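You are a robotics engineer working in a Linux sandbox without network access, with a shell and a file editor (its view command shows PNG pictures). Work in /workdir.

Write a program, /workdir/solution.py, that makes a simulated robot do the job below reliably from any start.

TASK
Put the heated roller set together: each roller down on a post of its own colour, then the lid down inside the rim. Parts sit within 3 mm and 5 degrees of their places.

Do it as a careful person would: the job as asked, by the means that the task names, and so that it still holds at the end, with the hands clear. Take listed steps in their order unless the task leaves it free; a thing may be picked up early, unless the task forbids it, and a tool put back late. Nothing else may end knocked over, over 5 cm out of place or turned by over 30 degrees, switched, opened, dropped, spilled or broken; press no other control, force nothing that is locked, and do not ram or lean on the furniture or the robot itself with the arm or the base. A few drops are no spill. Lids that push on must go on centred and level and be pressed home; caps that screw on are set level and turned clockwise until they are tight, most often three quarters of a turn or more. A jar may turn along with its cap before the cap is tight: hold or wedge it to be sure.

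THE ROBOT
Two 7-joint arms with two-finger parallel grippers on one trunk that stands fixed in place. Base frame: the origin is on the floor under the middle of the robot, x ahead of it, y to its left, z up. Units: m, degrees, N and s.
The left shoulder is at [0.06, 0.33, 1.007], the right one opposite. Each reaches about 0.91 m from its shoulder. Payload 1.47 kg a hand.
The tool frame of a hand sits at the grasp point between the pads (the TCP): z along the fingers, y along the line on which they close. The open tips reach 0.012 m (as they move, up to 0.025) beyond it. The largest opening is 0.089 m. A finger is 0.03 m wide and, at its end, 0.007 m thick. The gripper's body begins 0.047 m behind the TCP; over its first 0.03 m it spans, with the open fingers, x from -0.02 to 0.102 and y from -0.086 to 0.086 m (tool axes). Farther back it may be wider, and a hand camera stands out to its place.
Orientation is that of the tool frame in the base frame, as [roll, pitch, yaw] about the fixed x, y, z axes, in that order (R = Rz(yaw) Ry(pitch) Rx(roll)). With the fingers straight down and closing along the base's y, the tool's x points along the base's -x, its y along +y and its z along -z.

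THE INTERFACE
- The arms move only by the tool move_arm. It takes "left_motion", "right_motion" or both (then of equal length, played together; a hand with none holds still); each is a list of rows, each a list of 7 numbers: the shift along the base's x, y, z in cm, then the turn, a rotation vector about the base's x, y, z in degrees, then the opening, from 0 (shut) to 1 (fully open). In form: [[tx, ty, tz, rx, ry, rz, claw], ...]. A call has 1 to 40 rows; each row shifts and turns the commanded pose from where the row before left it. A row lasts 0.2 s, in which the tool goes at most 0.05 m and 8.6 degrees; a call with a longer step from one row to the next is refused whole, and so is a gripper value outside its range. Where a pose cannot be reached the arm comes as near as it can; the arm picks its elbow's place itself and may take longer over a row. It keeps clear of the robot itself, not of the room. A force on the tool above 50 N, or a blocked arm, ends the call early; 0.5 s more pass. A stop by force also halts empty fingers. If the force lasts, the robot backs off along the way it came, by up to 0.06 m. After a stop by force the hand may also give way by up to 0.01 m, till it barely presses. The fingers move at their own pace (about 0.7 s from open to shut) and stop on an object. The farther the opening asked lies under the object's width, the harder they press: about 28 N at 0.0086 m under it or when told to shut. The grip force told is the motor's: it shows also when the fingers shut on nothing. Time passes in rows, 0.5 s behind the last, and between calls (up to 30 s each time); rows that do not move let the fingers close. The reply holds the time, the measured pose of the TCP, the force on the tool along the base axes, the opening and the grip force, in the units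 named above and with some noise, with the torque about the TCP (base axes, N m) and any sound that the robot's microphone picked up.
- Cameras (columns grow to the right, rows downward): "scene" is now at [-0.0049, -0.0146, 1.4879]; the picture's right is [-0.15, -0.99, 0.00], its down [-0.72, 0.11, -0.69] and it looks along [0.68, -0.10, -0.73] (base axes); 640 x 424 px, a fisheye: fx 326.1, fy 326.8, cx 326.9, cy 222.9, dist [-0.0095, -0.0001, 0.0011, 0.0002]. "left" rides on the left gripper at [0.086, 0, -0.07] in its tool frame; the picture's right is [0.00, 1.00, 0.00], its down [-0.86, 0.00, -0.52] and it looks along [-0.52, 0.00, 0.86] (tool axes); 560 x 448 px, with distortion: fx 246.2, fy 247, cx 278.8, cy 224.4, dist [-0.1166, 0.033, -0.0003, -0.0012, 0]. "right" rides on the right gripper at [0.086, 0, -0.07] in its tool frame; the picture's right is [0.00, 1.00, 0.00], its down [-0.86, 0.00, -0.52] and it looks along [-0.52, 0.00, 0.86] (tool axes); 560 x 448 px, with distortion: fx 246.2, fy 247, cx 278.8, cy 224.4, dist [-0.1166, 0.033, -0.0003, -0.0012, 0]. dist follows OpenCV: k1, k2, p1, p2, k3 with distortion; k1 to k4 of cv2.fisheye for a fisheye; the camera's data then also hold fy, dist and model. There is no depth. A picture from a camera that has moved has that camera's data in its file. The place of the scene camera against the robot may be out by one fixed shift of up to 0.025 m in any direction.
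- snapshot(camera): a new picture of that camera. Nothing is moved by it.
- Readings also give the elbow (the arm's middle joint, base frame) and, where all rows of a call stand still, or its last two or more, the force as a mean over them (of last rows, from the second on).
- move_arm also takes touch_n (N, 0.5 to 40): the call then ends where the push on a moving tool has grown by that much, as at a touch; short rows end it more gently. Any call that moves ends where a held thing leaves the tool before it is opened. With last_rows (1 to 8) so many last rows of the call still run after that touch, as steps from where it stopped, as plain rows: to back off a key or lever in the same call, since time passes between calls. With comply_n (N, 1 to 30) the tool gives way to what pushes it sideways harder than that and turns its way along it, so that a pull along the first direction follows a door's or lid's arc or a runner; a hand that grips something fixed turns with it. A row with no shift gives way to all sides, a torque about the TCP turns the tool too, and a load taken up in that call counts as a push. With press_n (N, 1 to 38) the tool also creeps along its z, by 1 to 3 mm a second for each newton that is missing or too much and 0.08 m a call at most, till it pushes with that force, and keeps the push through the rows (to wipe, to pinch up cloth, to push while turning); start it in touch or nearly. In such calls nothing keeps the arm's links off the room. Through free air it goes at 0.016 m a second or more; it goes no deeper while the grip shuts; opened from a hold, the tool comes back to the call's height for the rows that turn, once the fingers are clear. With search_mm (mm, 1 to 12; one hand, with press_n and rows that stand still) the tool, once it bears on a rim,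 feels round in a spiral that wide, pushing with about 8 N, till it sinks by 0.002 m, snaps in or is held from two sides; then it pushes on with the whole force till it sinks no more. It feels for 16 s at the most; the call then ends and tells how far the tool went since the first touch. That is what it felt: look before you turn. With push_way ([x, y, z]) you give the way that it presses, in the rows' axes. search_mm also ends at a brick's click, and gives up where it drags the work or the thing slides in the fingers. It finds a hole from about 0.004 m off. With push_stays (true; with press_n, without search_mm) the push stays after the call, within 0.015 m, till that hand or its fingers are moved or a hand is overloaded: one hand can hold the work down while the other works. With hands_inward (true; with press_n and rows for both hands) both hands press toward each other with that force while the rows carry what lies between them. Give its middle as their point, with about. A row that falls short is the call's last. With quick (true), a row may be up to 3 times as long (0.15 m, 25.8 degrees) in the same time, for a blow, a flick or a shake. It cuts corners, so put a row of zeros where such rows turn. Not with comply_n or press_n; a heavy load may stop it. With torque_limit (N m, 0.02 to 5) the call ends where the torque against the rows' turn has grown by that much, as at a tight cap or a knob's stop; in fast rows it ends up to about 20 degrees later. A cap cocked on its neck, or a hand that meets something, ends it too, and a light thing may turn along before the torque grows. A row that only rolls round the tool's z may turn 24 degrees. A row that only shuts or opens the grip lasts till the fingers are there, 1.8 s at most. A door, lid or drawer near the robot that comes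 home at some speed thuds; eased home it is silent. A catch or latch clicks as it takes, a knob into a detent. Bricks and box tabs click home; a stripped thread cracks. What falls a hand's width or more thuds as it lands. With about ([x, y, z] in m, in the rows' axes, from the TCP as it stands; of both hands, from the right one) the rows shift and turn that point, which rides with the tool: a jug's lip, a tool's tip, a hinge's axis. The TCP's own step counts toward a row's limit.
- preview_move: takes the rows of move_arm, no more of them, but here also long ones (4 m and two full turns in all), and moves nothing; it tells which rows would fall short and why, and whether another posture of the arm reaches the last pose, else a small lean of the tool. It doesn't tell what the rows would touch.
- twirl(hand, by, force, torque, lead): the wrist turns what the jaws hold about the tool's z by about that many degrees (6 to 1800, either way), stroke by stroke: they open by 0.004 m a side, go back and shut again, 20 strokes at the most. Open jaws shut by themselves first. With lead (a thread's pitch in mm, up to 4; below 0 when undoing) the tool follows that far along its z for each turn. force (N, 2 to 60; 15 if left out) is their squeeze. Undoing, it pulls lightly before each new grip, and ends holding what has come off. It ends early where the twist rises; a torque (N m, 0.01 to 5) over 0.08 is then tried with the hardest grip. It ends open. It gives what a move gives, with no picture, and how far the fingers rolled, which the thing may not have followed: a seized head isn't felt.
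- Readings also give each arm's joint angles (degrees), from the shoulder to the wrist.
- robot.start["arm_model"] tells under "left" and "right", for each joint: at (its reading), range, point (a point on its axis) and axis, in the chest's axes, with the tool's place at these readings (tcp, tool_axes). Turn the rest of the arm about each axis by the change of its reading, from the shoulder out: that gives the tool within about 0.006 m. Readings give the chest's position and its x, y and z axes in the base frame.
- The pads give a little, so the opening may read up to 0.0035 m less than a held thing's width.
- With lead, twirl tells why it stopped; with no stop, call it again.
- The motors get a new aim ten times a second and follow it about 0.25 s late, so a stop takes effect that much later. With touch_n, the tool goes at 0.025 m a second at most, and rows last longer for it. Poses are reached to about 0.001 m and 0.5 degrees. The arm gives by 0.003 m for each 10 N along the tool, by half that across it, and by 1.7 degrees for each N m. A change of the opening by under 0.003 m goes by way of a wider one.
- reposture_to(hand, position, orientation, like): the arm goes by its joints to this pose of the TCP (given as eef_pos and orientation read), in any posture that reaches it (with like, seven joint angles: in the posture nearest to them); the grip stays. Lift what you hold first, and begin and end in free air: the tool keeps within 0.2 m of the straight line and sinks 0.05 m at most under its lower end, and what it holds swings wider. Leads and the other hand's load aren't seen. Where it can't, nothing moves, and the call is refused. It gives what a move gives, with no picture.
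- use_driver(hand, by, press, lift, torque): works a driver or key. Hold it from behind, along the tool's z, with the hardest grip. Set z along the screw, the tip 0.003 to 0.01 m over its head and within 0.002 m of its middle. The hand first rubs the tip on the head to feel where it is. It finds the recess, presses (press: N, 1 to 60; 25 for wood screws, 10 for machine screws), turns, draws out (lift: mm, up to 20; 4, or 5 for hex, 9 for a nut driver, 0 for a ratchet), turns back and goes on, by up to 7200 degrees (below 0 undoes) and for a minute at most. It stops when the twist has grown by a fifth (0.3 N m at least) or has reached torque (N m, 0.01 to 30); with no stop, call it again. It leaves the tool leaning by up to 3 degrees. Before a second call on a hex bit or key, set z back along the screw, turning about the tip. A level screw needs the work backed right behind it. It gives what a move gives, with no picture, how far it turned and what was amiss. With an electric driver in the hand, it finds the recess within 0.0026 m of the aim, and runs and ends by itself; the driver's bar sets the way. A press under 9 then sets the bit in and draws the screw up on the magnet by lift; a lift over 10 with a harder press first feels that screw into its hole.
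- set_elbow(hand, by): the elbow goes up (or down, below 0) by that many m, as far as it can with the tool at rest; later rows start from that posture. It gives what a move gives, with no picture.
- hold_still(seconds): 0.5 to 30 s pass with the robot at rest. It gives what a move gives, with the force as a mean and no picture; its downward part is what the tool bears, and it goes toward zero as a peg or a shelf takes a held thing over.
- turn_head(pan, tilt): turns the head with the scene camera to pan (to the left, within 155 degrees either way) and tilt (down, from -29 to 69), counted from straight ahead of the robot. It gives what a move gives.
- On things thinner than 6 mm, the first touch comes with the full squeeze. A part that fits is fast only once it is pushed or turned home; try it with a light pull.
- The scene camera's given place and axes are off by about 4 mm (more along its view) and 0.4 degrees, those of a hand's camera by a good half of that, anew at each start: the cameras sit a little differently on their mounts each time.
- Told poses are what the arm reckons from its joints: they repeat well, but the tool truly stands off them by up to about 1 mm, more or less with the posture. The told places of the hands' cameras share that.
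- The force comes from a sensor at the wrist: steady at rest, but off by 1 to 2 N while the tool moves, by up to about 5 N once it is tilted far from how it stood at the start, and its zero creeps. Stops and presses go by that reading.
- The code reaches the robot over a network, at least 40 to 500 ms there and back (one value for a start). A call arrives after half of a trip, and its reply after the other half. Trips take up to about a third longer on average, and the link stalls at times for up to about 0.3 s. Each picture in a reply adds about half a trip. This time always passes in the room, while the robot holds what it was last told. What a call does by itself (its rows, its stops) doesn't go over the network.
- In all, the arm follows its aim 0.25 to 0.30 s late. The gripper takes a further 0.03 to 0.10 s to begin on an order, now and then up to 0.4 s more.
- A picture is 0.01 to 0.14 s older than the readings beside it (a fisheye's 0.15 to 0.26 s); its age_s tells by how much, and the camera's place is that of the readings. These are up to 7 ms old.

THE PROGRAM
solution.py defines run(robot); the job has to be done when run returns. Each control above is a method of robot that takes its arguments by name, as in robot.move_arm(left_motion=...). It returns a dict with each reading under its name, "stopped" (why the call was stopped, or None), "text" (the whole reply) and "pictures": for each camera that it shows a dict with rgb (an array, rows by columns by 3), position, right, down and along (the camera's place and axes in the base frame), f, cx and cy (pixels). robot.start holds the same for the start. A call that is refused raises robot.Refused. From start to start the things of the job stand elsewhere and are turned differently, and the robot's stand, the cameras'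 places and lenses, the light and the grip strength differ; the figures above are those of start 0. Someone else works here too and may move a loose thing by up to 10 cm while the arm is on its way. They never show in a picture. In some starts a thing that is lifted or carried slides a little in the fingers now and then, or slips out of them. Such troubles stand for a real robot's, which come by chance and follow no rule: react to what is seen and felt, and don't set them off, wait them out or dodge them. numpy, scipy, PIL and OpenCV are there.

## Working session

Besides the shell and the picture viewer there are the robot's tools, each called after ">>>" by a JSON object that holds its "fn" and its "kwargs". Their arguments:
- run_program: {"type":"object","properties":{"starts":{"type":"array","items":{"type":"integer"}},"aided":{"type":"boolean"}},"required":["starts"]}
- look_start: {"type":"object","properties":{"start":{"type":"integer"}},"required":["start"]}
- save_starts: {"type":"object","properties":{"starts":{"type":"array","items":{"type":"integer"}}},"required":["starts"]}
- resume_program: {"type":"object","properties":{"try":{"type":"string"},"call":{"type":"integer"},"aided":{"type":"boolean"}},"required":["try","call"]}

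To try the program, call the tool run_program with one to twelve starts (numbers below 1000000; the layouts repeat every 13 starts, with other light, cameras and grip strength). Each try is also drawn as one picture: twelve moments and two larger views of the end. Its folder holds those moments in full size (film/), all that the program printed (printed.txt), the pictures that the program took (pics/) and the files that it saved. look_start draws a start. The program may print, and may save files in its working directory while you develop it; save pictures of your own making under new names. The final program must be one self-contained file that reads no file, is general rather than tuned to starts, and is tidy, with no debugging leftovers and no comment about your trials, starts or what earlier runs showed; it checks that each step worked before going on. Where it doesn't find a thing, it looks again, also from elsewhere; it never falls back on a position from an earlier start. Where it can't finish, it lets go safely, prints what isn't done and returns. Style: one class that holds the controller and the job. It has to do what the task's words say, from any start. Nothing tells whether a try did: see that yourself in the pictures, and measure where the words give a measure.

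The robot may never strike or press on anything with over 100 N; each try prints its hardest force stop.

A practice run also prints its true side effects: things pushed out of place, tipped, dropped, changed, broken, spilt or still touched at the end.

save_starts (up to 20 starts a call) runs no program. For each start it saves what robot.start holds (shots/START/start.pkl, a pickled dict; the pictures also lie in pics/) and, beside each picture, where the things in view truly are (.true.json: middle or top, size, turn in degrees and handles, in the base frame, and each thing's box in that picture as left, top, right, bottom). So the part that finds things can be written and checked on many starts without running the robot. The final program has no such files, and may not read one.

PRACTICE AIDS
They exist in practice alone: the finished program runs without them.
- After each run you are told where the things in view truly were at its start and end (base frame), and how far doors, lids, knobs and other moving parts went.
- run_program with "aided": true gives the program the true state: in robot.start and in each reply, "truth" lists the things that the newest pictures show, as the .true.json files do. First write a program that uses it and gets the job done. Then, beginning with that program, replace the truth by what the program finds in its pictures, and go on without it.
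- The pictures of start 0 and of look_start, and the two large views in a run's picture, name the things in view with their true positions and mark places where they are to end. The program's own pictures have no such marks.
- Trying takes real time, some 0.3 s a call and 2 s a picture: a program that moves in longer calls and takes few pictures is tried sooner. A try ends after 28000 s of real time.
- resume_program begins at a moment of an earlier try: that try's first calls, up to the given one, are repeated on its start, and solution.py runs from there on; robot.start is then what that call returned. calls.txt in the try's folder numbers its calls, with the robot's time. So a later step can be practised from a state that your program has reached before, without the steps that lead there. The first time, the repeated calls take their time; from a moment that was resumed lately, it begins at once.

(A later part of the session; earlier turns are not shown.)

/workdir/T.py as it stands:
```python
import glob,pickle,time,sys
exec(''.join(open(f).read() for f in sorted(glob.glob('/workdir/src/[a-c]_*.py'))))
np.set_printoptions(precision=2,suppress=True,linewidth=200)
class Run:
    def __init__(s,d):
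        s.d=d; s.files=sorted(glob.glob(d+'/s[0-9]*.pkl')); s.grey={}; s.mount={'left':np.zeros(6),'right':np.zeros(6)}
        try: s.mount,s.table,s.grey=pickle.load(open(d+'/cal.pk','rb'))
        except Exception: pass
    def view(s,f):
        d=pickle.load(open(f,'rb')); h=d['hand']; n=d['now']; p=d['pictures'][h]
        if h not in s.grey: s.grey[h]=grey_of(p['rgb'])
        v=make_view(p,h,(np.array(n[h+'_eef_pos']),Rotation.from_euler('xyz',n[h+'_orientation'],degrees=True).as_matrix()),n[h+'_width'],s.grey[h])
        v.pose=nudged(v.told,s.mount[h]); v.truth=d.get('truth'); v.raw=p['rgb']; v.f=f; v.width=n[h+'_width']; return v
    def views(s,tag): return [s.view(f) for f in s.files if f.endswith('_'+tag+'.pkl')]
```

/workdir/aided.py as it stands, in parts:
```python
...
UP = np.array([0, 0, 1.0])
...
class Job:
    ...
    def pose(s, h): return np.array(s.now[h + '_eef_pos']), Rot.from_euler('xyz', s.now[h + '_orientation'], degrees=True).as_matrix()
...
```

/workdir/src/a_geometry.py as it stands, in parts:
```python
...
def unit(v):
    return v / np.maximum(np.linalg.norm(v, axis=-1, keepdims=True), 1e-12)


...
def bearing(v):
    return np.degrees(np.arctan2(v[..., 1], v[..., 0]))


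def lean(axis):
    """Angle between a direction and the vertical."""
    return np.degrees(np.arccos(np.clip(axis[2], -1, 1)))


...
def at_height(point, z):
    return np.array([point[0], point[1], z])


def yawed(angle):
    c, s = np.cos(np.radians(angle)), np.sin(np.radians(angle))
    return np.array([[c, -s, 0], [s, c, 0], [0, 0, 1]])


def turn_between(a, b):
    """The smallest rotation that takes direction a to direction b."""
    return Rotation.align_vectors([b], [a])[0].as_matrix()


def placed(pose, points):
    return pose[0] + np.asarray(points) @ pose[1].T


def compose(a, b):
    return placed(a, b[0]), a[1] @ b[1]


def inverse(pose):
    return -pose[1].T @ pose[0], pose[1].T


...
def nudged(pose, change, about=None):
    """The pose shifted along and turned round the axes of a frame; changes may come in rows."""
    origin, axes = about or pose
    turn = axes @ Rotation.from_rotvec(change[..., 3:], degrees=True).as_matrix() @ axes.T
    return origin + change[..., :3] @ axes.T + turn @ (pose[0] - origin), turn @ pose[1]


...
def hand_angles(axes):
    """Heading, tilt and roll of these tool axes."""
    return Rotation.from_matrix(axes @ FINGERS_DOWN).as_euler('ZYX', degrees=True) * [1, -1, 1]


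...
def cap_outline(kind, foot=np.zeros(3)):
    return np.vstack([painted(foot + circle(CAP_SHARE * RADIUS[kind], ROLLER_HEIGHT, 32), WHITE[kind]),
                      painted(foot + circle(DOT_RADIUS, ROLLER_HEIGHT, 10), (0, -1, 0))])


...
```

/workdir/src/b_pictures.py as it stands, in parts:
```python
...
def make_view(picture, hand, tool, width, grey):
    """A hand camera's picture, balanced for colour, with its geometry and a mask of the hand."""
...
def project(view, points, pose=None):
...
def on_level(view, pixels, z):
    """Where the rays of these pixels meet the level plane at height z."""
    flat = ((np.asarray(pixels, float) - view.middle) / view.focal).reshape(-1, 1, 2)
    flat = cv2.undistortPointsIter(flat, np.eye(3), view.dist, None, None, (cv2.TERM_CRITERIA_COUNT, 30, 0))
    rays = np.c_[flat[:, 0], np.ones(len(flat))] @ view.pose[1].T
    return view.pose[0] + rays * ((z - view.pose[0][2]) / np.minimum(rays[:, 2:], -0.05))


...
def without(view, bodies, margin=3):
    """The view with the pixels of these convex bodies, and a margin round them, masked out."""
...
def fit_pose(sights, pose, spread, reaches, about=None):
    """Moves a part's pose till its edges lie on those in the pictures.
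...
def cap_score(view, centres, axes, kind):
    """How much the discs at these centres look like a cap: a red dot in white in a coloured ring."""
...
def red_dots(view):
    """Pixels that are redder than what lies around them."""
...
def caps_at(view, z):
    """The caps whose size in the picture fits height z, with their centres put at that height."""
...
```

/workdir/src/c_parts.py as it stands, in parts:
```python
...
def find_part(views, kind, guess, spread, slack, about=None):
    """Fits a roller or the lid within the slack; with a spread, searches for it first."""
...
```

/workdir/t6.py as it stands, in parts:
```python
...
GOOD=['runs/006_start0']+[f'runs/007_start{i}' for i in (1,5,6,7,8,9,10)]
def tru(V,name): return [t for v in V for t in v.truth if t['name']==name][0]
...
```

```bash
cd /workdir && python - <<'E'
s=open('T.py').read()
s=s.replace("        v=make_view(p,h,(np.array(n[h+'_eef_pos']),Rotation.from_euler('xyz',n[h+'_orientation'],degrees=True).as_matrix()),n[h+'_width'],s.grey[h])",
"        tool=(np.array(n[h+'_eef_pos']),Rotation.from_euler('xyz',n[h+'_orientation'],degrees=True).as_matrix())\n        v=make_view(dict(p,position=placed(tool,[.0858,0,-.0704])),h,tool,n[h+'_width'],s.grey[h])")
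open('T.py','w').write(s)
E
python t3.py | cut -c1-150; cat > t11.py <<'E'
from t6 import *
for d in GOOD+['runs/007_start12']:
    r=Run(d); print(d); S=[]
    for v in r.views('held')+r.views('over'):
        c=[t for t in v.truth if t['name'].endswith(' roller') and t['centre'][2]>0.85]
        if not c or v.width<0.01: continue
        t=c[0]; k=t['name'].split()[0]; G=(v.tool[0]-0.058*UP,yawed(hand_angles(v.tool[1])[0])); t0=time.time()
        f=find_part([v],k,G,None,(.004,.0015,.004,1,4,1),v.tool); a=f.share
        f2=find_part([v],k,G,(.012,0,.02,0,20,0),(.004,.0015,.004,1,4,1),v.tool)
        e=(placed(f.pose,[0,0,.0315])-t['centre'])@G[1]*1e3; e2=(placed(f2.pose,[0,0,.0315])-t['centre'])@G[1]*1e3; tl=hand_angles(v.tool[1])[1]
        if f.share<0.85 or np.abs(e).max()>2.5 or np.abs(e2).max()>2.5 or t['tilt']>1 or lean(f.pose[1][:,2])>2.5: print(f'   {v.f[-13:]} {k:6s} tilt{tl:.0f} n{f.count} {f.share:.2f}',e,f'lean {lean(f.pose[1][:,2]):.1f} true {t["tilt"]} dbt {f.doubt[4]:.1f} | n{f2.count} {f2.share:.2f}',e2,f'{lean(f2.pose[1][:,2]):.1f} {time.time()-t0:.1f}s')
        else: S.append([*e,lean(f.pose[1][:,2]),f.share,f.count,f.doubt[4]])
    if S: print('  ',len(S),np.mean(S,0),np.std(S,0))
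E
python t11.py
```

```text
006_start0 z0 0.7974 z 0.8034 [6, 7, 5, 6, 6, 4, 3, 5] err [-0.45  0.46] [0.36 0.32] [ 1.16  2.43 -3.54 -0.03  0.19  0.06] 1.8s 0.016
007_start1 z0 0.8038 z 0.8042 [7, 6, 5, 6, 5, 3, 6, 2] err [ 0.74 -0.29] [0.51 0.34] [ 1.97 -0.26 -2.56 -0.1   0.03  0.07] 1.8s 0.013
007_start10 z0 0.7999 z 0.8022 [6, 8, 6, 6, 3, 6, 7, 5] err [-0.4  -0.47] [0.4  0.39] [ 1.87 -2.2   1.96 -0.04 -0.08 -0.24] 2.0s 0.009
007_start11 z0 0.8042 z 0.8034 [4, 3, 2, 2, 3, 3, 3, 3] err [ 0.51 -0.97] [0.53 0.75] [-0.17  0.1   1.25 -0.18 -0.05  0.06] 1.1s 0.004
007_start12 z0 0.8037 z 0.8029 [3, 2, 2, 3, 3, 2, 1, 1] err [-0.38 -1.29] [0.27 0.7 ] [-2.14 -0.08  2.7  -0.12 -0.06 -0.08] 0.8s 0.092
007_start2 z0 0.7991 z 0.8022 [3, 3, 2, 3, 3, 3, 2, 1] err [-0.51 -0.17] [0.66 0.64] [ 1.31  0.06  4.22  0.08 -0.12  0.01] 1.0s 0.014
   false medium [ 0.52 -0.32  0.83] [366.3   79.86] runs/007_start3/s008_survey.pkl
007_start3 z0 0.8010 z 0.8316 [1] err [-9.8  -6.49] [0. 0.] [0. 0. 0. 0. 0. 0.] 0.7s 0.0
007_start4 z0 0.8086 z 0.8046 [3, 3, 3, 2, 2, 1, 3, 3] err [-0.08  0.01] [0.35 0.4 ] [ 0.12 -1.47  5.55  0.06  0.14 -0.09] 0.9s 0.01
007_start5 z0 0.7989 z 0.8025 [8, 4, 5, 5, 7, 6, 6, 4] err [-0.37 -0.16] [0.26 0.25] [-0.5   2.24 -1.44 -0.08 -0.15  0.13] 1.5s 0.014
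007_start6 z0 0.7947 z 0.8048 [7, 7, 3, 7, 4, 7, 3, 4] err [-1.01 -0.5 ] [0.6  0.41] [ 2.65  0.18 -0.21  0.03 -0.01 -0.33] 1.5s 0.017
007_start7 z0 0.8015 z 0.8038 [8, 8, 6, 5, 5, 5, 6, 4] err [ 0.21 -0.17] [0.41 0.37] [-0.53 -1.36  1.96  0.05 -0.11 -0.01] 1.4s 0.011
007_start8 z0 0.8017 z 0.8033 [6, 6, 6, 6, 4, 4, 2, 1] err [-0.29  0.89] [0.51 0.41] [ 1.85 -2.08  0.63  0.02 -0.12 -0.12] 1.3s 0.011
007_start9 z0 0.8040 z 0.8017 [7, 7, 6, 7, 5, 6, 5, 4] err [-0.02  0.03] [0.38 0.39] [ 0.45 -0.73  2.55  0.09  0.25  0.04] 1.6s 0.018
runs/006_start0
   s018_held.pkl medium tilt25 n25 0.47 [-2.05 -0.16 16.66] lean 5.7 true 0 dbt 0.7 | n56 1.00 [-1.42 -0.44 -1.29] 0.1 0.3s
   s042_held.pkl small  tilt50 n37 0.93 [-0.91 -0.6   0.31] lean 0.6 true 0 dbt 3.3 | n37 0.95 [ 2.54 -0.6   0.36] 5.8 0.2s
   s011_over.pkl large  tilt25 n53 0.90 [-0.58  0.46  0.16] lean 0.5 true 0 dbt 0.7 | n45 0.78 [4.52 0.43 4.01] 6.9 0.2s
   s019_over.pkl medium tilt25 n17 0.32 [-1.95 -0.9  14.16] lean 1.9 true 11 dbt 0.9 | n46 0.84 [10.96 -0.63  6.42] 5.8 0.2s
   s023_over.pkl medium tilt25 n43 0.81 [0.   0.07 0.25] lean 0.8 true 0 dbt 0.7 | n42 0.81 [7.54 0.38 7.06] 9.1 0.2s
   s027_over.pkl medium tilt25 n46 0.85 [-0.46 -0.69  0.06] lean 0.2 true 0 dbt 0.6 | n40 0.77 [ 5.62 -0.37  4.94] 7.6 0.2s
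   s035_over.pkl medium tilt25 n45 0.87 [-0.64 -0.09  0.68] lean 0.4 true 0 dbt 0.7 | n42 0.82 [ 6.69 -0.04  6.66] 9.1 0.2s
   s039_over.pkl small  tilt25 n43 0.86 [-0.27 -0.35  0.75] lean 0.1 true 0 dbt 0.5 | n31 0.54 [12.82  0.1  -9.82] 2.7 0.2s
   s043_over.pkl small  tilt50 n36 0.92 [-0.95  0.72 -0.21] lean 0.6 true 0 dbt 3.3 | n38 0.97 [2.94 0.72 0.06] 6.6 0.2s
   s047_over.pkl small  tilt25 n35 0.76 [-1.07 -0.43 -0.05] lean 0.2 true 0 dbt 0.6 | n36 0.62 [ 10.41  -0.05 -16.68] 2.6 0.2s
   8 [-0.74 -0.08  0.19  0.19  0.95 51.75  0.41] [0.31 0.41 0.19 0.08 0.04 6.48 0.16]
runs/007_start1
   s011_over.pkl large  tilt25 n52 0.90 [-0.15 -1.24  0.49] lean 0.5 true 0 dbt 0.6 | n41 0.75 [ 5.97 -0.86  5.27] 7.7 0.2s
   s015_over.pkl large  tilt25 n50 0.85 [-0.49 -0.59  0.09] lean 0.3 true 0 dbt 0.5 | n38 0.69 [ 6.15 -0.53  5.58] 7.9 0.2s
   s019_over.pkl medium tilt25 n40 0.77 [ 0.06 -0.84  1.72] lean 0.5 true 1 dbt 0.7 | n38 0.75 [ 7.76 -0.59  7.18] 10.1 0.2s
   s023_over.pkl medium tilt25 n43 0.84 [-0.11 -1.14  1.78] lean 0.3 true 0 dbt 0.5 | n34 0.67 [ 8.53 -0.84  9.25] 9.9 0.2s
   s027_over.pkl medium tilt30 n41 0.76 [0.59 0.05 1.32] lean 0.3 true 0 dbt 0.7 | n44 0.88 [5.39 0.28 3.88] 7.5 0.2s
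   s031_over.pkl medium tilt25 n43 0.83 [ 0.78 -1.45  1.14] lean 0.4 true 0 dbt 0.5 | n33 0.65 [ 9.49 -1.12  8.94] 9.9 0.2s
   s035_over.pkl small  tilt25 n37 0.80 [ 0.52 -1.48  1.33] lean 0.2 true 0 dbt 0.6 | n24 0.45 [16.95 -0.41  0.87] 6.1 0.2s
   s039_over.pkl small  tilt25 n37 0.79 [-0.39 -1.25  1.47] lean 0.8 true 0 dbt 0.6 | n24 0.43 [16.17 -1.53 -0.31] 6.4 0.2s
   8 [ 0.01 -0.81  1.07  0.31  0.92 48.38  0.37] [0.29 0.36 0.32 0.19 0.04 4.9  0.04]
runs/007_start5
   s018_held.pkl medium tilt25 n53 1.00 [ 0.23 -0.4  -1.7 ] lean 0.1 true 0 dbt 0.4 | n54 1.00 [-0.1  -0.36 -2.74] 0.2 0.2s
   s030_held.pkl medium tilt30 n48 0.89 [-0.93 -0.66 -0.71] lean 0.5 true 0 dbt 0.4 | n35 0.56 [-15.35  -0.53   1.2 ] 27.4 0.2s
   s042_held.pkl small  tilt35 n45 0.96 [ 0.05 -0.23 -0.55] lean 0.2 true 0 dbt 0.4 | n34 0.81 [-11.46  -0.33   0.49] 21.2 0.2s
   s011_over.pkl large  tilt30 n52 0.88 [-0.32 -0.43 -0.94] lean 0.3 true 0 dbt 0.6 | n46 0.81 [ 4.26 -0.5   2.2 ] 6.8 0.2s
   s015_over.pkl large  tilt30 n45 0.80 [ 0.23 -0.23  0.45] lean 0.8 true 0 dbt 0.8 | n45 0.79 [ 2.79 -0.19  1.81] 4.7 0.2s
   s019_over.pkl medium tilt25 n39 0.78 [ 0.98 -0.41  0.32] lean 0.9 true 0 dbt 0.9 | n43 0.84 [ 7.65 -0.37  5.14] 9.5 0.2s
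   s023_over.pkl medium tilt25 n43 0.81 [-0.59 -0.67 -0.6 ] lean 0.6 true 0 dbt 0.7 | n42 0.81 [ 6.52 -0.92  4.35] 9.8 0.2s
   s035_over.pkl medium tilt20 n45 0.83 [-0.62 -0.04  0.12] lean 0.1 true 0 dbt 0.5 | n22 0.35 [15.38 -0.46 -9.24] 4.3 0.2s
   s039_over.pkl small  tilt25 n34 0.77 [-0.37 -0.59 -0.22] lean 0.2 true 0 dbt 0.7 | n27 0.50 [13.06 -0.38 -7.93] 2.7 0.2s
   s043_over.pkl small  tilt35 n44 0.98 [ 3.99 -0.41  1.98] lean 6.6 true 1 dbt 0.6 | n44 0.98 [ 3.97 -0.41  0.58] 7.4 0.2s
   6 [-0.58 -0.17 -0.39  0.22  0.95 50.67  0.37] [0.25 0.22 0.36 0.11 0.04 6.5  0.03]
runs/007_start6
   s030_held.pkl medium tilt35 n51 0.98 [-1.06 -0.67  0.2 ] lean 0.2 true 0 dbt 0.3 | n46 0.77 [-14.11  -0.78   0.76] 23.8 0.2s
   s011_over.pkl large  tilt25 n42 0.76 [0.78 0.37 2.25] lean 2.0 true 0 dbt 0.7 | n39 0.71 [6.61 0.37 6.49] 9.0 0.2s
   s015_over.pkl large  tilt25 n46 0.82 [-1.71 -0.16 -0.45] lean 1.3 true 0 dbt 0.6 | n41 0.77 [6.32 0.28 5.84] 8.1 0.2s
   s019_over.pkl medium tilt25 n41 0.79 [-1.16  0.26  1.13] lean 0.5 true 0 dbt 0.6 | n40 0.80 [6.72 0.47 7.26] 9.7 0.2s
   s023_over.pkl medium tilt25 n41 0.79 [-0.69 -0.58  1.55] lean 0.7 true 0 dbt 0.7 | n38 0.75 [ 6.91 -0.43  7.51] 9.4 0.2s
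   s027_over.pkl medium tilt30 n44 0.81 [-0.51 -0.62  0.2 ] lean 0.2 true 0 dbt 0.7 | n44 0.85 [ 4.41 -0.49  2.83] 7.8 0.2s
   s031_over.pkl medium tilt35 n39 0.75 [ 1.61 -0.43  2.31] lean 4.2 true 0 dbt 0.7 | n44 0.85 [ 2.58 -0.41  2.83] 5.7 0.2s
   s035_over.pkl small  tilt25 n40 0.85 [-1.48 -0.07 -0.06] lean 0.6 true 0 dbt 0.8 | n24 0.49 [12.79  2.5  -5.83] 5.6 0.2s
   s039_over.pkl small  tilt25 n42 0.89 [-0.78 -0.09  0.62] lean 0.2 true 0 dbt 0.5 | n30 0.59 [13.79  2.48 -3.45] 6.0 0.2s
   7 [-0.85  0.08  0.61  0.35  0.97 50.57  0.36] [0.3  0.58 0.34 0.19 0.02 3.2  0.03]
runs/007_start7
   s038_held.pkl small  tilt20 n44 0.94 [ 0.15 -0.22  1.05] lean 0.1 true 0 dbt 0.4 | n12 0.24 [  4.39   1.9  -18.73] 15.6 0.2s
   s011_over.pkl large  tilt25 n48 0.87 [ 0.65 -0.52  1.25] lean 0.5 true 1 dbt 0.7 | n45 0.85 [ 6.41 -0.68  5.56] 6.9 0.2s
   s015_over.pkl large  tilt15 n47 0.82 [-0.55 -0.45  0.68] lean 0.1 true 0 dbt 0.4 | n47 0.82 [-0.55 -0.45  0.67] 0.1 0.2s
   s019_over.pkl medium tilt25 n41 0.79 [-0.06 -0.43  0.76] lean 0.4 true 0 dbt 0.7 | n33 0.50 [ 11.94   0.34 -21.68] 2.6 0.2s
   s023_over.pkl medium tilt25 n40 0.80 [ 0.43 -0.55  0.68] lean 0.3 true 0 dbt 0.7 | n27 0.42 [ 12.37   0.34 -21.19] 3.2 0.2s
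   s027_over.pkl medium tilt25 n41 0.82 [-0.21 -0.48  1.32] lean 0.3 true 0 dbt 0.7 | n22 0.39 [ 13.78  -0.67 -11.75] 5.1 0.2s
   s031_over.pkl medium tilt25 n38 0.78 [-0.06 -0.99  0.57] lean 0.1 true 0 dbt 0.7 | n28 0.42 [ 10.66   0.11 -22.15] 4.2 0.2s
   s035_over.pkl small  tilt30 n37 0.80 [-0.34  0.21  1.28] lean 0.1 true 0 dbt 0.6 | n28 0.50 [ 11.28   3.38 -13.06] 4.5 0.2s
   s039_over.pkl small  tilt20 n41 0.87 [-0.18 -0.69  0.95] lean 0.2 true 0 dbt 0.5 | n39 0.78 [10.07 -0.69  8.45] 10.9 0.2s
   7 [-0.24 -0.58  0.65  0.17  0.94 48.29  0.34] [0.39 0.11 0.35 0.06 0.03 2.12 0.02]
runs/007_start8
   s030_held.pkl medium tilt40 n52 1.00 [-0.66  0.54 -0.48] lean 0.1 true 0 dbt 0.3 | n35 0.76 [-10.88   0.38   0.1 ] 18.9 0.2s
   s034_held.pkl small  tilt25 n45 0.96 [-0.79  0.75 -1.04] lean 0.3 true 0 dbt 0.4 | n36 0.60 [  0.04   0.85 -26.7 ] 12.7 0.2s
   s038_held.pkl small  tilt35 n41 0.89 [-0.97  0.19  0.24] lean 0.0 true 0 dbt 0.4 | n45 0.96 [-1.62  0.07 -2.94] 0.5 0.2s
   s011_over.pkl large  tilt25 n53 0.91 [-0.09 -0.67  0.64] lean 0.7 true 0 dbt 0.5 | n46 0.84 [ 5.27 -0.75  5.05] 6.8 0.2s
   s015_over.pkl large  tilt25 n48 0.84 [-0.08  0.35 -0.32] lean 0.7 true 0 dbt 0.7 | n44 0.79 [2.82 0.6  1.46] 4.6 0.2s
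   s019_over.pkl medium tilt25 n44 0.85 [-0.23  0.54 -0.38] lean 0.0 true 0 dbt 0.5 | n29 0.50 [ 13.77   1.29 -13.88] 4.8 0.2s
   s023_over.pkl medium tilt24 n43 0.83 [-0.46 -0.21 -0.26] lean 0.3 true 0 dbt 0.5 | n28 0.47 [ 14.53   0.72 -11.38] 4.4 0.2s
   s027_over.pkl medium tilt20 n45 0.85 [1.47 0.22 1.17] lean 2.5 true 1 dbt 0.6 | n40 0.78 [8.67 0.16 6.82] 9.8 0.2s
   s031_over.pkl medium tilt40 n40 0.78 [1.45 0.77 0.56] lean 3.6 true 0 dbt 0.5 | n43 0.72 [-12.18   0.3    0.13] 21.2 0.2s
   s035_over.pkl small  tilt25 n41 0.87 [-0.33 -0.07 -1.09] lean 0.2 true 0 dbt 0.4 | n24 0.48 [16.93  0.98  4.32] 6.9 0.2s
   s039_over.pkl small  tilt35 n37 0.80 [-0.21  0.2  -0.15] lean 0.2 true 0 dbt 0.6 | n40 0.85 [4.86 0.3  3.01] 7.7 0.2s
   5 [-0.72  0.3  -0.2   0.22  0.96 53.    0.35] [0.18 0.18 0.52 0.1  0.04 4.52 0.03]
runs/007_start9
   s022_held.pkl medium tilt25 n50 0.96 [-0.52 -0.17 -0.57] lean 0.5 true 0 dbt 0.4 | n52 0.98 [-1.31 -0.04 -2.96] 0.4 0.2s
   s030_held.pkl medium tilt35 n46 0.90 [-0.68  0.13 -0.67] lean 0.3 true 0 dbt 0.4 | n34 0.57 [-13.45   0.21   0.63] 24.1 0.2s
   s011_over.pkl large  tilt25 n47 0.82 [-0.66 -0.4  -0.77] lean 1.0 true 0 dbt 0.6 | n41 0.77 [ 7.13 -0.44  5.76] 7.6 0.2s
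   s015_over.pkl large  tilt25 n50 0.88 [-0.49 -0.04  0.4 ] lean 0.6 true 0 dbt 0.6 | n46 0.82 [3.5  0.12 3.26] 5.5 0.2s
   s019_over.pkl medium tilt25 n42 0.81 [ 1.1  -0.42  1.02] lean 2.0 true 0 dbt 1.7 | n40 0.62 [ 14.8   -1.45 -11.67] 7.5 0.2s
   s023_over.pkl medium tilt25 n38 0.75 [-0.22 -0.3   0.06] lean 0.2 true 0 dbt 1.7 | n39 0.75 [ 7.21 -0.31  5.32] 9.7 0.2s
   s027_over.pkl medium tilt30 n43 0.83 [1.19 0.06 0.53] lean 1.6 true 0 dbt 0.6 | n50 0.98 [6.85 0.03 4.24] 9.4 0.2s
   s031_over.pkl medium tilt35 n38 0.76 [ 2.67 -0.61  1.71] lean 4.4 true 0 dbt 0.8 | n42 0.84 [ 3.12 -0.48  0.93] 5.7 0.2s
   s035_over.pkl small  tilt25 n36 0.80 [-0.38  0.03  0.57] lean 0.5 true 0 dbt 0.5 | n34 0.62 [15.34  1.16 -6.61] 7.1 0.2s
   s039_over.pkl small  tilt30 n36 0.77 [ 2.99 -0.03  2.35] lean 3.5 true 0 dbt 0.8 | n37 0.65 [ 12.92  -0.77 -11.95] 5.2 0.2s
   6 [-0.04 -0.41 -0.45  0.36  0.92 47.67  0.38] [0.19 0.3  0.32 0.22 0.03 4.57 0.04]
runs/007_start10
   s042_held.pkl small  tilt25 n42 0.88 [-0.84 -0.31 -0.48] lean 0.4 true 0 dbt 0.5 | n36 0.60 [  1.17  -0.19 -21.93] 13.6 0.2s
   s011_over.pkl large  tilt25 n48 0.89 [-0.23 -1.06 -0.64] lean 1.4 true 0 dbt 0.9 | n44 0.83 [ 5.03 -1.14  3.38] 7.4 0.2s
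   s015_over.pkl large  tilt25 n49 0.86 [ 0.12 -0.58 -0.24] lean 0.6 true 0 dbt 0.5 | n45 0.80 [ 7.11 -0.4   5.05] 8.6 0.2s
   s019_over.pkl medium tilt25 n42 0.82 [-0.14 -1.17  0.64] lean 1.6 true 0 dbt 0.8 | n25 0.43 [ 13.64  -1.85 -12.4 ] 3.0 0.2s
   s023_over.pkl medium tilt25 n40 0.77 [-0.82 -1.21 -0.36] lean 0.3 true 0 dbt 0.8 | n29 0.49 [ 12.7   -2.03 -13.71] 4.0 0.2s
   s027_over.pkl medium tilt30 n42 0.82 [ 0.62 -0.61  0.85] lean 2.4 true 0 dbt 0.7 | n42 0.82 [ 5.02 -0.64  3.34] 8.9 0.2s
   s035_over.pkl medium tilt25 n41 0.80 [-0.4  -1.17  0.05] lean 0.3 true 0 dbt 0.6 | n32 0.51 [ 15.23  -3.37 -12.67] 5.0 0.2s
   s039_over.pkl small  tilt25 n39 0.81 [-0.44 -0.07 -0.26] lean 0.2 true 0 dbt 0.6 | n23 0.43 [17.15 -0.4  -4.46] 6.3 0.2s
   s043_over.pkl small  tilt25 n43 0.88 [-0.52 -1.29 -0.82] lean 0.2 true 0 dbt 0.5 | n21 0.40 [19.83 -3.56  0.05] 7.0 0.2s
   9 [-0.79 -0.42 -0.46  0.21  0.93 46.89  0.94] [0.16 0.33 0.46 0.21 0.04 3.03 1.08]
runs/007_start12
   s014_held.pkl large  tilt45 n61 1.00 [ 0.04 -0.58  0.15] lean 3.3 true 3 dbt 0.3 | n35 0.71 [-10.56  -0.5    0.61] 16.7 0.2s
   s011_over.pkl large  tilt25 n47 0.87 [ 0.09 -1.76  0.13] lean 0.7 true 0 dbt 0.7 | n43 0.83 [ 4.65 -1.9   3.54] 6.2 0.3s
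   s015_over.pkl large  tilt46 n59 1.00 [-1.14 -1.17 -0.19] lean 5.0 true 5 dbt 0.3 | n35 0.71 [-12.89  -1.2    0.16] 17.2 0.2s
   s023_over.pkl medium tilt25 n40 0.77 [ 1.17 -0.68  1.5 ] lean 2.3 true 1 dbt 0.5 | n37 0.74 [ 7.18 -0.67  7.02] 8.5 0.3s
   s027_over.pkl medium tilt20 n44 0.86 [ 0.17 -1.35  0.15] lean 0.3 true 0 dbt 0.5 | n37 0.73 [10.45 -1.55  8.58] 9.9 0.3s
   3 [-0.42 -0.77 -0.37  0.18  0.96 50.33  0.39] [0.14 0.18 0.11 0.07 0.02 2.62 0.04]
```

```bash
cd /workdir && python - <<'E'
s=open('src/c_parts.py').read()
s+='''def find_held_cap(view, kind, guess):
    """The centre of a held roller's cap, or None if it doesn't show."""
    centre, eye = placed(guess, ROLLER_HEIGHT * UP), view.pose[0]
    dots = red_dots(view)
    dots = dots[np.linalg.norm(dots - project(view, centre), axis=1) < 60]
    if not len(dots):
        return None
    rays = unit(on_level(view, dots, eye[2] - 1) - eye)
    centres = eye + rays * np.linalg.norm(centre - eye) * np.array([0.9, 1.0, 1.1, 1.2])[:, None, None]
    centre = centres.reshape(-1, 3)[cap_score(view, centres, guess[1], kind).argmax()]
    sight = centre, turn_between(UP, unit(eye - centre))
    fit = fit_pose([(view, cap_outline(kind, -ROLLER_HEIGHT * UP))], (centre, guess[1]),
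                   (0.002, 0.002, 0.015, 6, 6, 0), (0.003, 0.0015, 0.001), sight)
    return fit.pose[0] if fit.share > 0.8 and fit.count > 25 else None


def find_held_roller(view, kind, guess, cap):
    """Fits a held roller whose cap has been found, trying how far it may have swung in the fingers."""
    pivot, hanging = (cap, view.tool[1]), (cap - ROLLER_HEIGHT * guess[1][:, 2], guess[1])
    fits = [fit_pose([(view, MODEL[kind].fine)], nudged(hanging, np.array([0, 0, 0, 0, swing, 0]), pivot),
                     (0.001, 0.001, 0.001, 1, 4, 1), (0.004, 0.002, 0.001), pivot)
            for swing in (0, -7, 7, -14, 14, -21, 21)]
    best = max(fit.share for fit in fits)
    return next(fit for fit in fits if fit.share > best - 0.06)


'''
open('src/c_parts.py','w').write(s)
E
cat > t11.py <<'E'
from t6 import *
for d in GOOD+['runs/007_start12']:
    r=Run(d); print(d); S=[]; C=[]
    for v,w in zip(r.views('held'),r.views('over')):
        c=[t for t in v.truth if t['name'].endswith(' roller') and t['centre'][2]>0.85]
        if not c or v.width<0.01: continue
        t=c[0]; k=t['name'].split()[0]; G=(v.tool[0]-0.058*UP,yawed(hand_angles(v.tool[1])[0])); t0=time.time()
        cap=find_held_cap(v,k,G)
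        if cap is None: print('   no cap',v.f); continue
        f=find_held_roller(v,k,G,cap)
        e=(placed(f.pose,[0,0,.0315])-t['centre'])@G[1]*1e3; tl=hand_angles(v.tool[1])[1]
        if f.share<0.85 or np.abs(e).max()>2 or t['tilt']>1 or lean(f.pose[1][:,2])>1.5: print(f'   {v.f[-13:]} {k:6s} tilt{tl:.0f} n{f.count} {f.share:.2f}',e,f'lean {lean(f.pose[1][:,2]):.1f} true {t["tilt"]} dbt {f.doubt[4]:.1f} {time.time()-t0:.1f}s')
        else: S.append([*e,lean(f.pose[1][:,2]),f.share,f.count,f.doubt[4]])
        if w.width<0.01: continue
        G2=compose(w.tool,compose(inverse(v.tool),f.pose)); cap2=find_held_cap(w,k,G2)
        if cap2 is None: print('   no cap2',w.f); continue
        dp=np.linalg.norm(project(w,cap2)-project(v,cap)); dd=(np.linalg.norm(cap2-w.pose[0])-np.linalg.norm(cap-v.pose[0]))*1e3
        t2=[t for t in w.truth if t['name'].endswith(' roller') and t['centre'][2]>0.85][0]
        C.append(f'{dp:.1f}/{dd:.1f}'+(f'(t{t2["tilt"]})' if t2['tilt']>1 else ''))
        if t2['tilt']>4: f=find_held_roller(w,k,G2,cap2); print('   over',f.share,lean(f.pose[1][:,2]),t2['tilt'],(placed(f.pose,[0,0,.0315])-t2['centre'])*1e3)
    if S: print('  ',len(S),np.mean(S,0),np.std(S,0),*C)
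for d in ('runs/007_start5','runs/007_start12'):
    r=Run(d)
    for v in r.views('dropped'):
        for t in v.truth:
            if t['name'].endswith(' roller') and t['tilt']>30:
                k=t['name'].split()[0]; t0=time.time(); caps=caps_at(v,r.table+.063)
                th=tru(r.views('survey'),'roller heater'); H=(at_height(th['centre'],r.table),yawed(th['yaw']))
                w=without(v,[placed((c.centre-.063*UP,np.eye(3)),MODEL[c.kind].corners) for c in caps]+[placed(H,MODEL['heater'].corners*[1,1,2])])
                mid=(np.array([0.72,-0.1,r.table+RADIUS[k]]),np.eye(3)); G=(mid[0]-[.0315,0,0],turn_between(UP,[1,0,0]))
                f=find_part([w],k,G,(.3,.65,0,0,0,180),(.004,.004,.0005,.1,.1,5),mid)
                print(v.f,t,f.count,f.share,placed(f.pose,[0,0,.0315])*1e3,bearing(f.pose[1][:,2]),time.time()-t0)
E
python t11.py
```

```text
runs/006_start0
   over 0.9655172413793104 10.838355659046298 11 [ 0.5  -1.1   2.35]
   9 [-0.79 -0.07  0.12  0.18  0.96 50.22  0.72] [0.32 0.29 0.24 0.08 0.04 7.66 1.1 ] 0.0/0.1 0.0/0.0 4.5/-3.4(t11) 0.0/0.1 0.0/-0.2 0.0/-0.2 0.1/-0.2 0.1/0.2 0.0/-0.2
runs/007_start1
   8 [-0.02 -0.82  1.    0.29  0.92 48.38  0.34] [0.33 0.37 0.25 0.17 0.04 4.9  0.03] 0.0/-0.0 0.0/-0.1 0.0/-0.4 0.0/-0.5 0.0/0.1 0.0/-0.3 0.0/0.1 0.1/0.7
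runs/007_start5
   9 [-0.42 -0.3  -0.64  0.31  0.96 50.56  0.34] [0.38 0.27 0.46 0.29 0.03 4.5  0.02] 0.0/-0.1 0.1/0.2 0.4/-0.1 0.0/0.2 0.1/-0.2 0.1/-0.9 2.0/0.4
runs/007_start6
   8 [-0.9  -0.03  0.51  0.31  0.97 50.5   0.33] [0.28 0.59 0.35 0.18 0.02 2.83 0.02] 0.0/-0.2 0.1/0.0 0.0/0.0 0.0/-0.1 0.0/0.3 0.0/0.1 0.1/-0.4 0.0/-0.3
runs/007_start7
   8 [-0.22 -0.55  0.62  0.15  0.94 47.88  0.33] [0.39 0.16 0.33 0.05 0.03 2.26 0.01] 0.0/-0.0 0.0/-0.1 0.1/-0.4 0.0/-0.2 0.0/0.1 0.0/-0.1 0.0/-0.3 0.0/0.3
runs/007_start8
   8 [-0.79  0.37 -0.36  0.21  0.96 50.88  0.33] [0.19 0.23 0.49 0.12 0.03 5.44 0.02] 0.0/0.4 0.0/-0.1 0.0/-0.1 0.0/-0.2 0.0/-0.2 0.1/-0.2 0.1/0.2 0.0/0.1
runs/007_start9
   8 [-0.19 -0.32 -0.53  0.36  0.92 47.75  0.36] [0.33 0.31 0.32 0.18 0.03 4.09 0.03] 0.1/-0.2 0.0/0.4 0.0/0.5 0.0/0.2 0.0/-0.3 0.0/0.1 0.0/0.4 0.1/-0.2
runs/007_start10
   9 [-0.8  -0.37 -0.57  0.32  0.93 47.22  0.66] [0.23 0.28 0.44 0.35 0.05 4.34 0.87] 0.0/-0.1 0.1/0.0 0.0/-0.2 0.1/-0.6 0.0/0.4 0.1/0.2 0.0/-0.1 0.0/-0.1 0.0/0.2
runs/007_start12
   s014_held.pkl large  tilt45 n61 1.00 [ 0.03 -0.58 -0.36] lean 3.4 true 3 dbt 0.3 0.1s
   over 0.9833333333333333 5.073550144352807 5 [-1.12 -1.22 -0.62]
   3 [-0.48 -0.75 -0.46  0.21  0.96 50.33  0.36] [0.14 0.17 0.13 0.1  0.02 2.62 0.02] 0.4/0.1 2.4/2.1(t5) 0.0/0.2 0.0/0.1
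runs/007_start5/s028_dropped.pkl {'name': 'medium roller', 'centre': [0.673, -0.03, 0.756], 'size': [0.031, 0.031, 0.063], 'yaw': 105.0, 'tilt': 90, 'foot_top_z': [0.734, 0.777]} 38 1.0 [673.23 -30.17 754.93] -164.8778406744326 0.31177473068237305
runs/007_start5/s032_dropped.pkl {'name': 'medium roller', 'centre': [0.673, -0.03, 0.756], 'size': [0.031, 0.031, 0.063], 'yaw': 105.0, 'tilt': 90, 'foot_top_z': [0.734, 0.777]} 33 1.0 [673.45 -28.76 754.97] -163.97779448339426 0.30376577377319336
runs/007_start12/s020_dropped.pkl {'name': 'medium roller', 'centre': [0.604, -0.198, 0.756], 'size': [0.031, 0.031, 0.063], 'yaw': 129.0, 'tilt': 90, 'foot_top_z': [0.734, 0.777]} 29 0.7631578947368421 [ 603.37 -197.71  755.4 ] -140.38729449818055 0.3062622547149658
runs/007_start12/s032_dropped.pkl {'name': 'medium roller', 'centre': [0.604, -0.198, 0.756], 'size': [0.031, 0.031, 0.063], 'yaw': 129.0, 'tilt': 90, 'foot_top_z': [0.734, 0.777]} 6 0.16666666666666666 [511.23 446.55 755.42] -91.65108796703637 0.29074978828430176
runs/007_start12/s036_dropped.pkl {'name': 'medium roller', 'centre': [0.604, -0.198, 0.756], 'size': [0.031, 0.031, 0.063], 'yaw': 129.0, 'tilt': 90, 'foot_top_z': [0.734, 0.777]} 1 0.02631578947368421 [493.97 478.18 755.42] -7.494082022008649 0.2842419147491455
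runs/007_start12/s040_dropped.pkl {'name': 'medium roller', 'centre': [0.604, -0.198, 0.756], 'size': [0.031, 0.031, 0.063], 'yaw': 129.0, 'tilt': 90, 'foot_top_z': [0.734, 0.777]} 1 0.02631578947368421 [493.07 478.64 755.42] -9.88333146123389 0.27531981468200684
runs/007_start12/s044_dropped.pkl {'name': 'medium roller', 'centre': [0.604, -0.198, 0.756], 'size': [0.031, 0.031, 0.063], 'yaw': 129.0, 'tilt': 90, 'foot_top_z': [0.734, 0.777]} 1 0.02631578947368421 [493.52 476.48 755.42] -6.885544474181412 0.28169798851013184
runs/007_start12/s048_dropped.pkl {'name': 'medium roller', 'centre': [0.604, -0.198, 0.756], 'size': [0.031, 0.031, 0.063], 'yaw': 129.0, 'tilt': 90, 'foot_top_z': [0.734, 0.777]} 5 0.1388888888888889 [514.68 488.97 755.42] 76.80597726773911 0.28308844566345215
runs/007_start12/s052_dropped.pkl {'name': 'medium roller', 'centre': [0.604, -0.198, 0.756], 'size': [0.031, 0.031, 0.063], 'yaw': 129.0, 'tilt': 90, 'foot_top_z': [0.734, 0.777]} 1 0.02631578947368421 [493.2  478.81 755.42] -8.770043132927658 0.28173112869262695
runs/007_start12/s056_dropped.pkl {'name': 'medium roller', 'centre': [0.604, -0.198, 0.756], 'size': [0.031, 0.031, 0.063], 'yaw': 129.0, 'tilt': 90, 'foot_top_z': [0.734, 0.777]} 1 0.02631578947368421 [493.27 476.41 755.42] -6.618967214997702 0.27947163581848145
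runs/007_start12/s060_dropped.pkl {'name': 'medium roller', 'centre': [0.604, -0.198, 0.756], 'size': [0.031, 0.031, 0.063], 'yaw': 129.0, 'tilt': 90, 'foot_top_z': [0.734, 0.777]} 1 0.02631578947368421 [493.36 476.35 755.42] -7.19658144057846 0.28238582611083984
runs/007_start12/s064_dropped.pkl {'name': 'medium roller', 'centre': [0.604, -0.198, 0.756], 'size': [0.031, 0.031, 0.063], 'yaw': 129.0, 'tilt': 90, 'foot_top_z': [0.734, 0.777]} 7 0.19444444444444445 [513.89 489.34 755.42] 77.12225841173866 0.2809009552001953
runs/007_start12/s068_dropped.pkl {'name': 'medium roller', 'centre': [0.604, -0.198, 0.756], 'size': [0.031, 0.031, 0.063], 'yaw': 129.0, 'tilt': 90, 'foot_top_z': [0.734, 0.777]} 1 0.02631578947368421 [493.76 476.03 755.42] -5.451190851484376 0.2829134464263916
runs/007_start12/s072_dropped.pkl {'name': 'medium roller', 'centre': [0.604, -0.198, 0.756], 'size': [0.031, 0.031, 0.063], 'yaw': 129.0, 'tilt': 90, 'foot_top_z': [0.734, 0.777]} 0 0.0 [511.23 439.46 755.42] -90.95446429912091 0.28385400772094727
runs/007_start12/s076_dropped.pkl {'name': 'medium roller', 'centre': [0.604, -0.198, 0.756], 'size': [0.031, 0.031, 0.063], 'yaw': 129.0, 'tilt': 90, 'foot_top_z': [0.734, 0.777]} 2 0.05263157894736842 [491.91 478.02 755.42] -13.86077940624915 0.28277015686035156
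runs/007_start12/s080_dropped.pkl {'name': 'medium roller', 'centre': [0.604, -0.198, 0.756], 'size': [0.031, 0.031, 0.063], 'yaw': 129.0, 'tilt': 90, 'foot_top_z': [0.734, 0.777]} 0 0.0 [493.69 476.95 755.42] -5.042951620013096 0.2867574691772461
runs/007_start12/s084_dropped.pkl {'name': 'medium roller', 'centre': [0.604, -0.198, 0.756], 'size': [0.031, 0.031, 0.063], 'yaw': 129.0, 'tilt': 90, 'foot_top_z': [0.734, 0.777]} 1 0.02631578947368421 [493.61 476.86 755.42] -8.612878896351049 0.2820134162902832
runs/007_start12/s088_dropped.pkl {'name': 'medium roller', 'centre': [0.604, -0.198, 0.756], 'size': [0.031, 0.031, 0.063], 'yaw': 129.0, 'tilt': 90, 'foot_top_z': [0.734, 0.777]} 0 0.0 [493.42 478.56 755.42] -7.600063321137768 0.27524614334106445
runs/007_start12/s092_dropped.pkl {'name': 'medium roller', 'centre': [0.604, -0.198, 0.756], 'size': [0.031, 0.031, 0.063], 'yaw': 129.0, 'tilt': 90, 'foot_top_z': [0.734, 0.777]} 1 0.02631578947368421 [493.22 476.31 755.42] -4.7324211611286024 0.27682924270629883
runs/007_start12/s096_dropped.pkl {'name': 'medium roller', 'centre': [0.604, -0.198, 0.756], 'size': [0.031, 0.031, 0.063], 'yaw': 129.0, 'tilt': 90, 'foot_top_z': [0.734, 0.777]} 1 0.02631578947368421 [493.32 478.3  755.42] -7.782430800893636 0.27459216117858887
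runs/007_start12/s100_dropped.pkl {'name': 'medium roller', 'centre': [0.604, -0.198, 0.756], 'size': [0.031, 0.031, 0.063], 'yaw': 129.0, 'tilt': 90, 'foot_top_z': [0.734, 0.777]} 1 0.02631578947368421 [493.71 476.19 755.42] -6.003030717558322 0.28565549850463867
runs/007_start12/s104_dropped.pkl {'name': 'medium roller', 'centre': [0.604, -0.198, 0.756], 'size': [0.031, 0.031, 0.063], 'yaw': 129.0, 'tilt': 90, 'foot_top_z': [0.734, 0.777]} 0 0.0 [493.56 477.75 755.42] -5.447597985639527 0.2848670482635498
runs/007_start12/s108_dropped.pkl {'name': 'medium roller', 'centre': [0.604, -0.198, 0.756], 'size': [0.031, 0.031, 0.063], 'yaw': 129.0, 'tilt': 90, 'foot_top_z': [0.734, 0.777]} 6 0.16666666666666666 [513.15 489.9  755.42] 80.99298027372583 0.27885961532592773
runs/007_start12/s112_dropped.pkl {'name': 'medium roller', 'centre': [0.604, -0.198, 0.756], 'size': [0.031, 0.031, 0.063], 'yaw': 129.0, 'tilt': 90, 'foot_top_z': [0.734, 0.777]} 1 0.02631578947368421 [492.9  478.32 755.42] -8.052180378875287 0.2794508934020996
```

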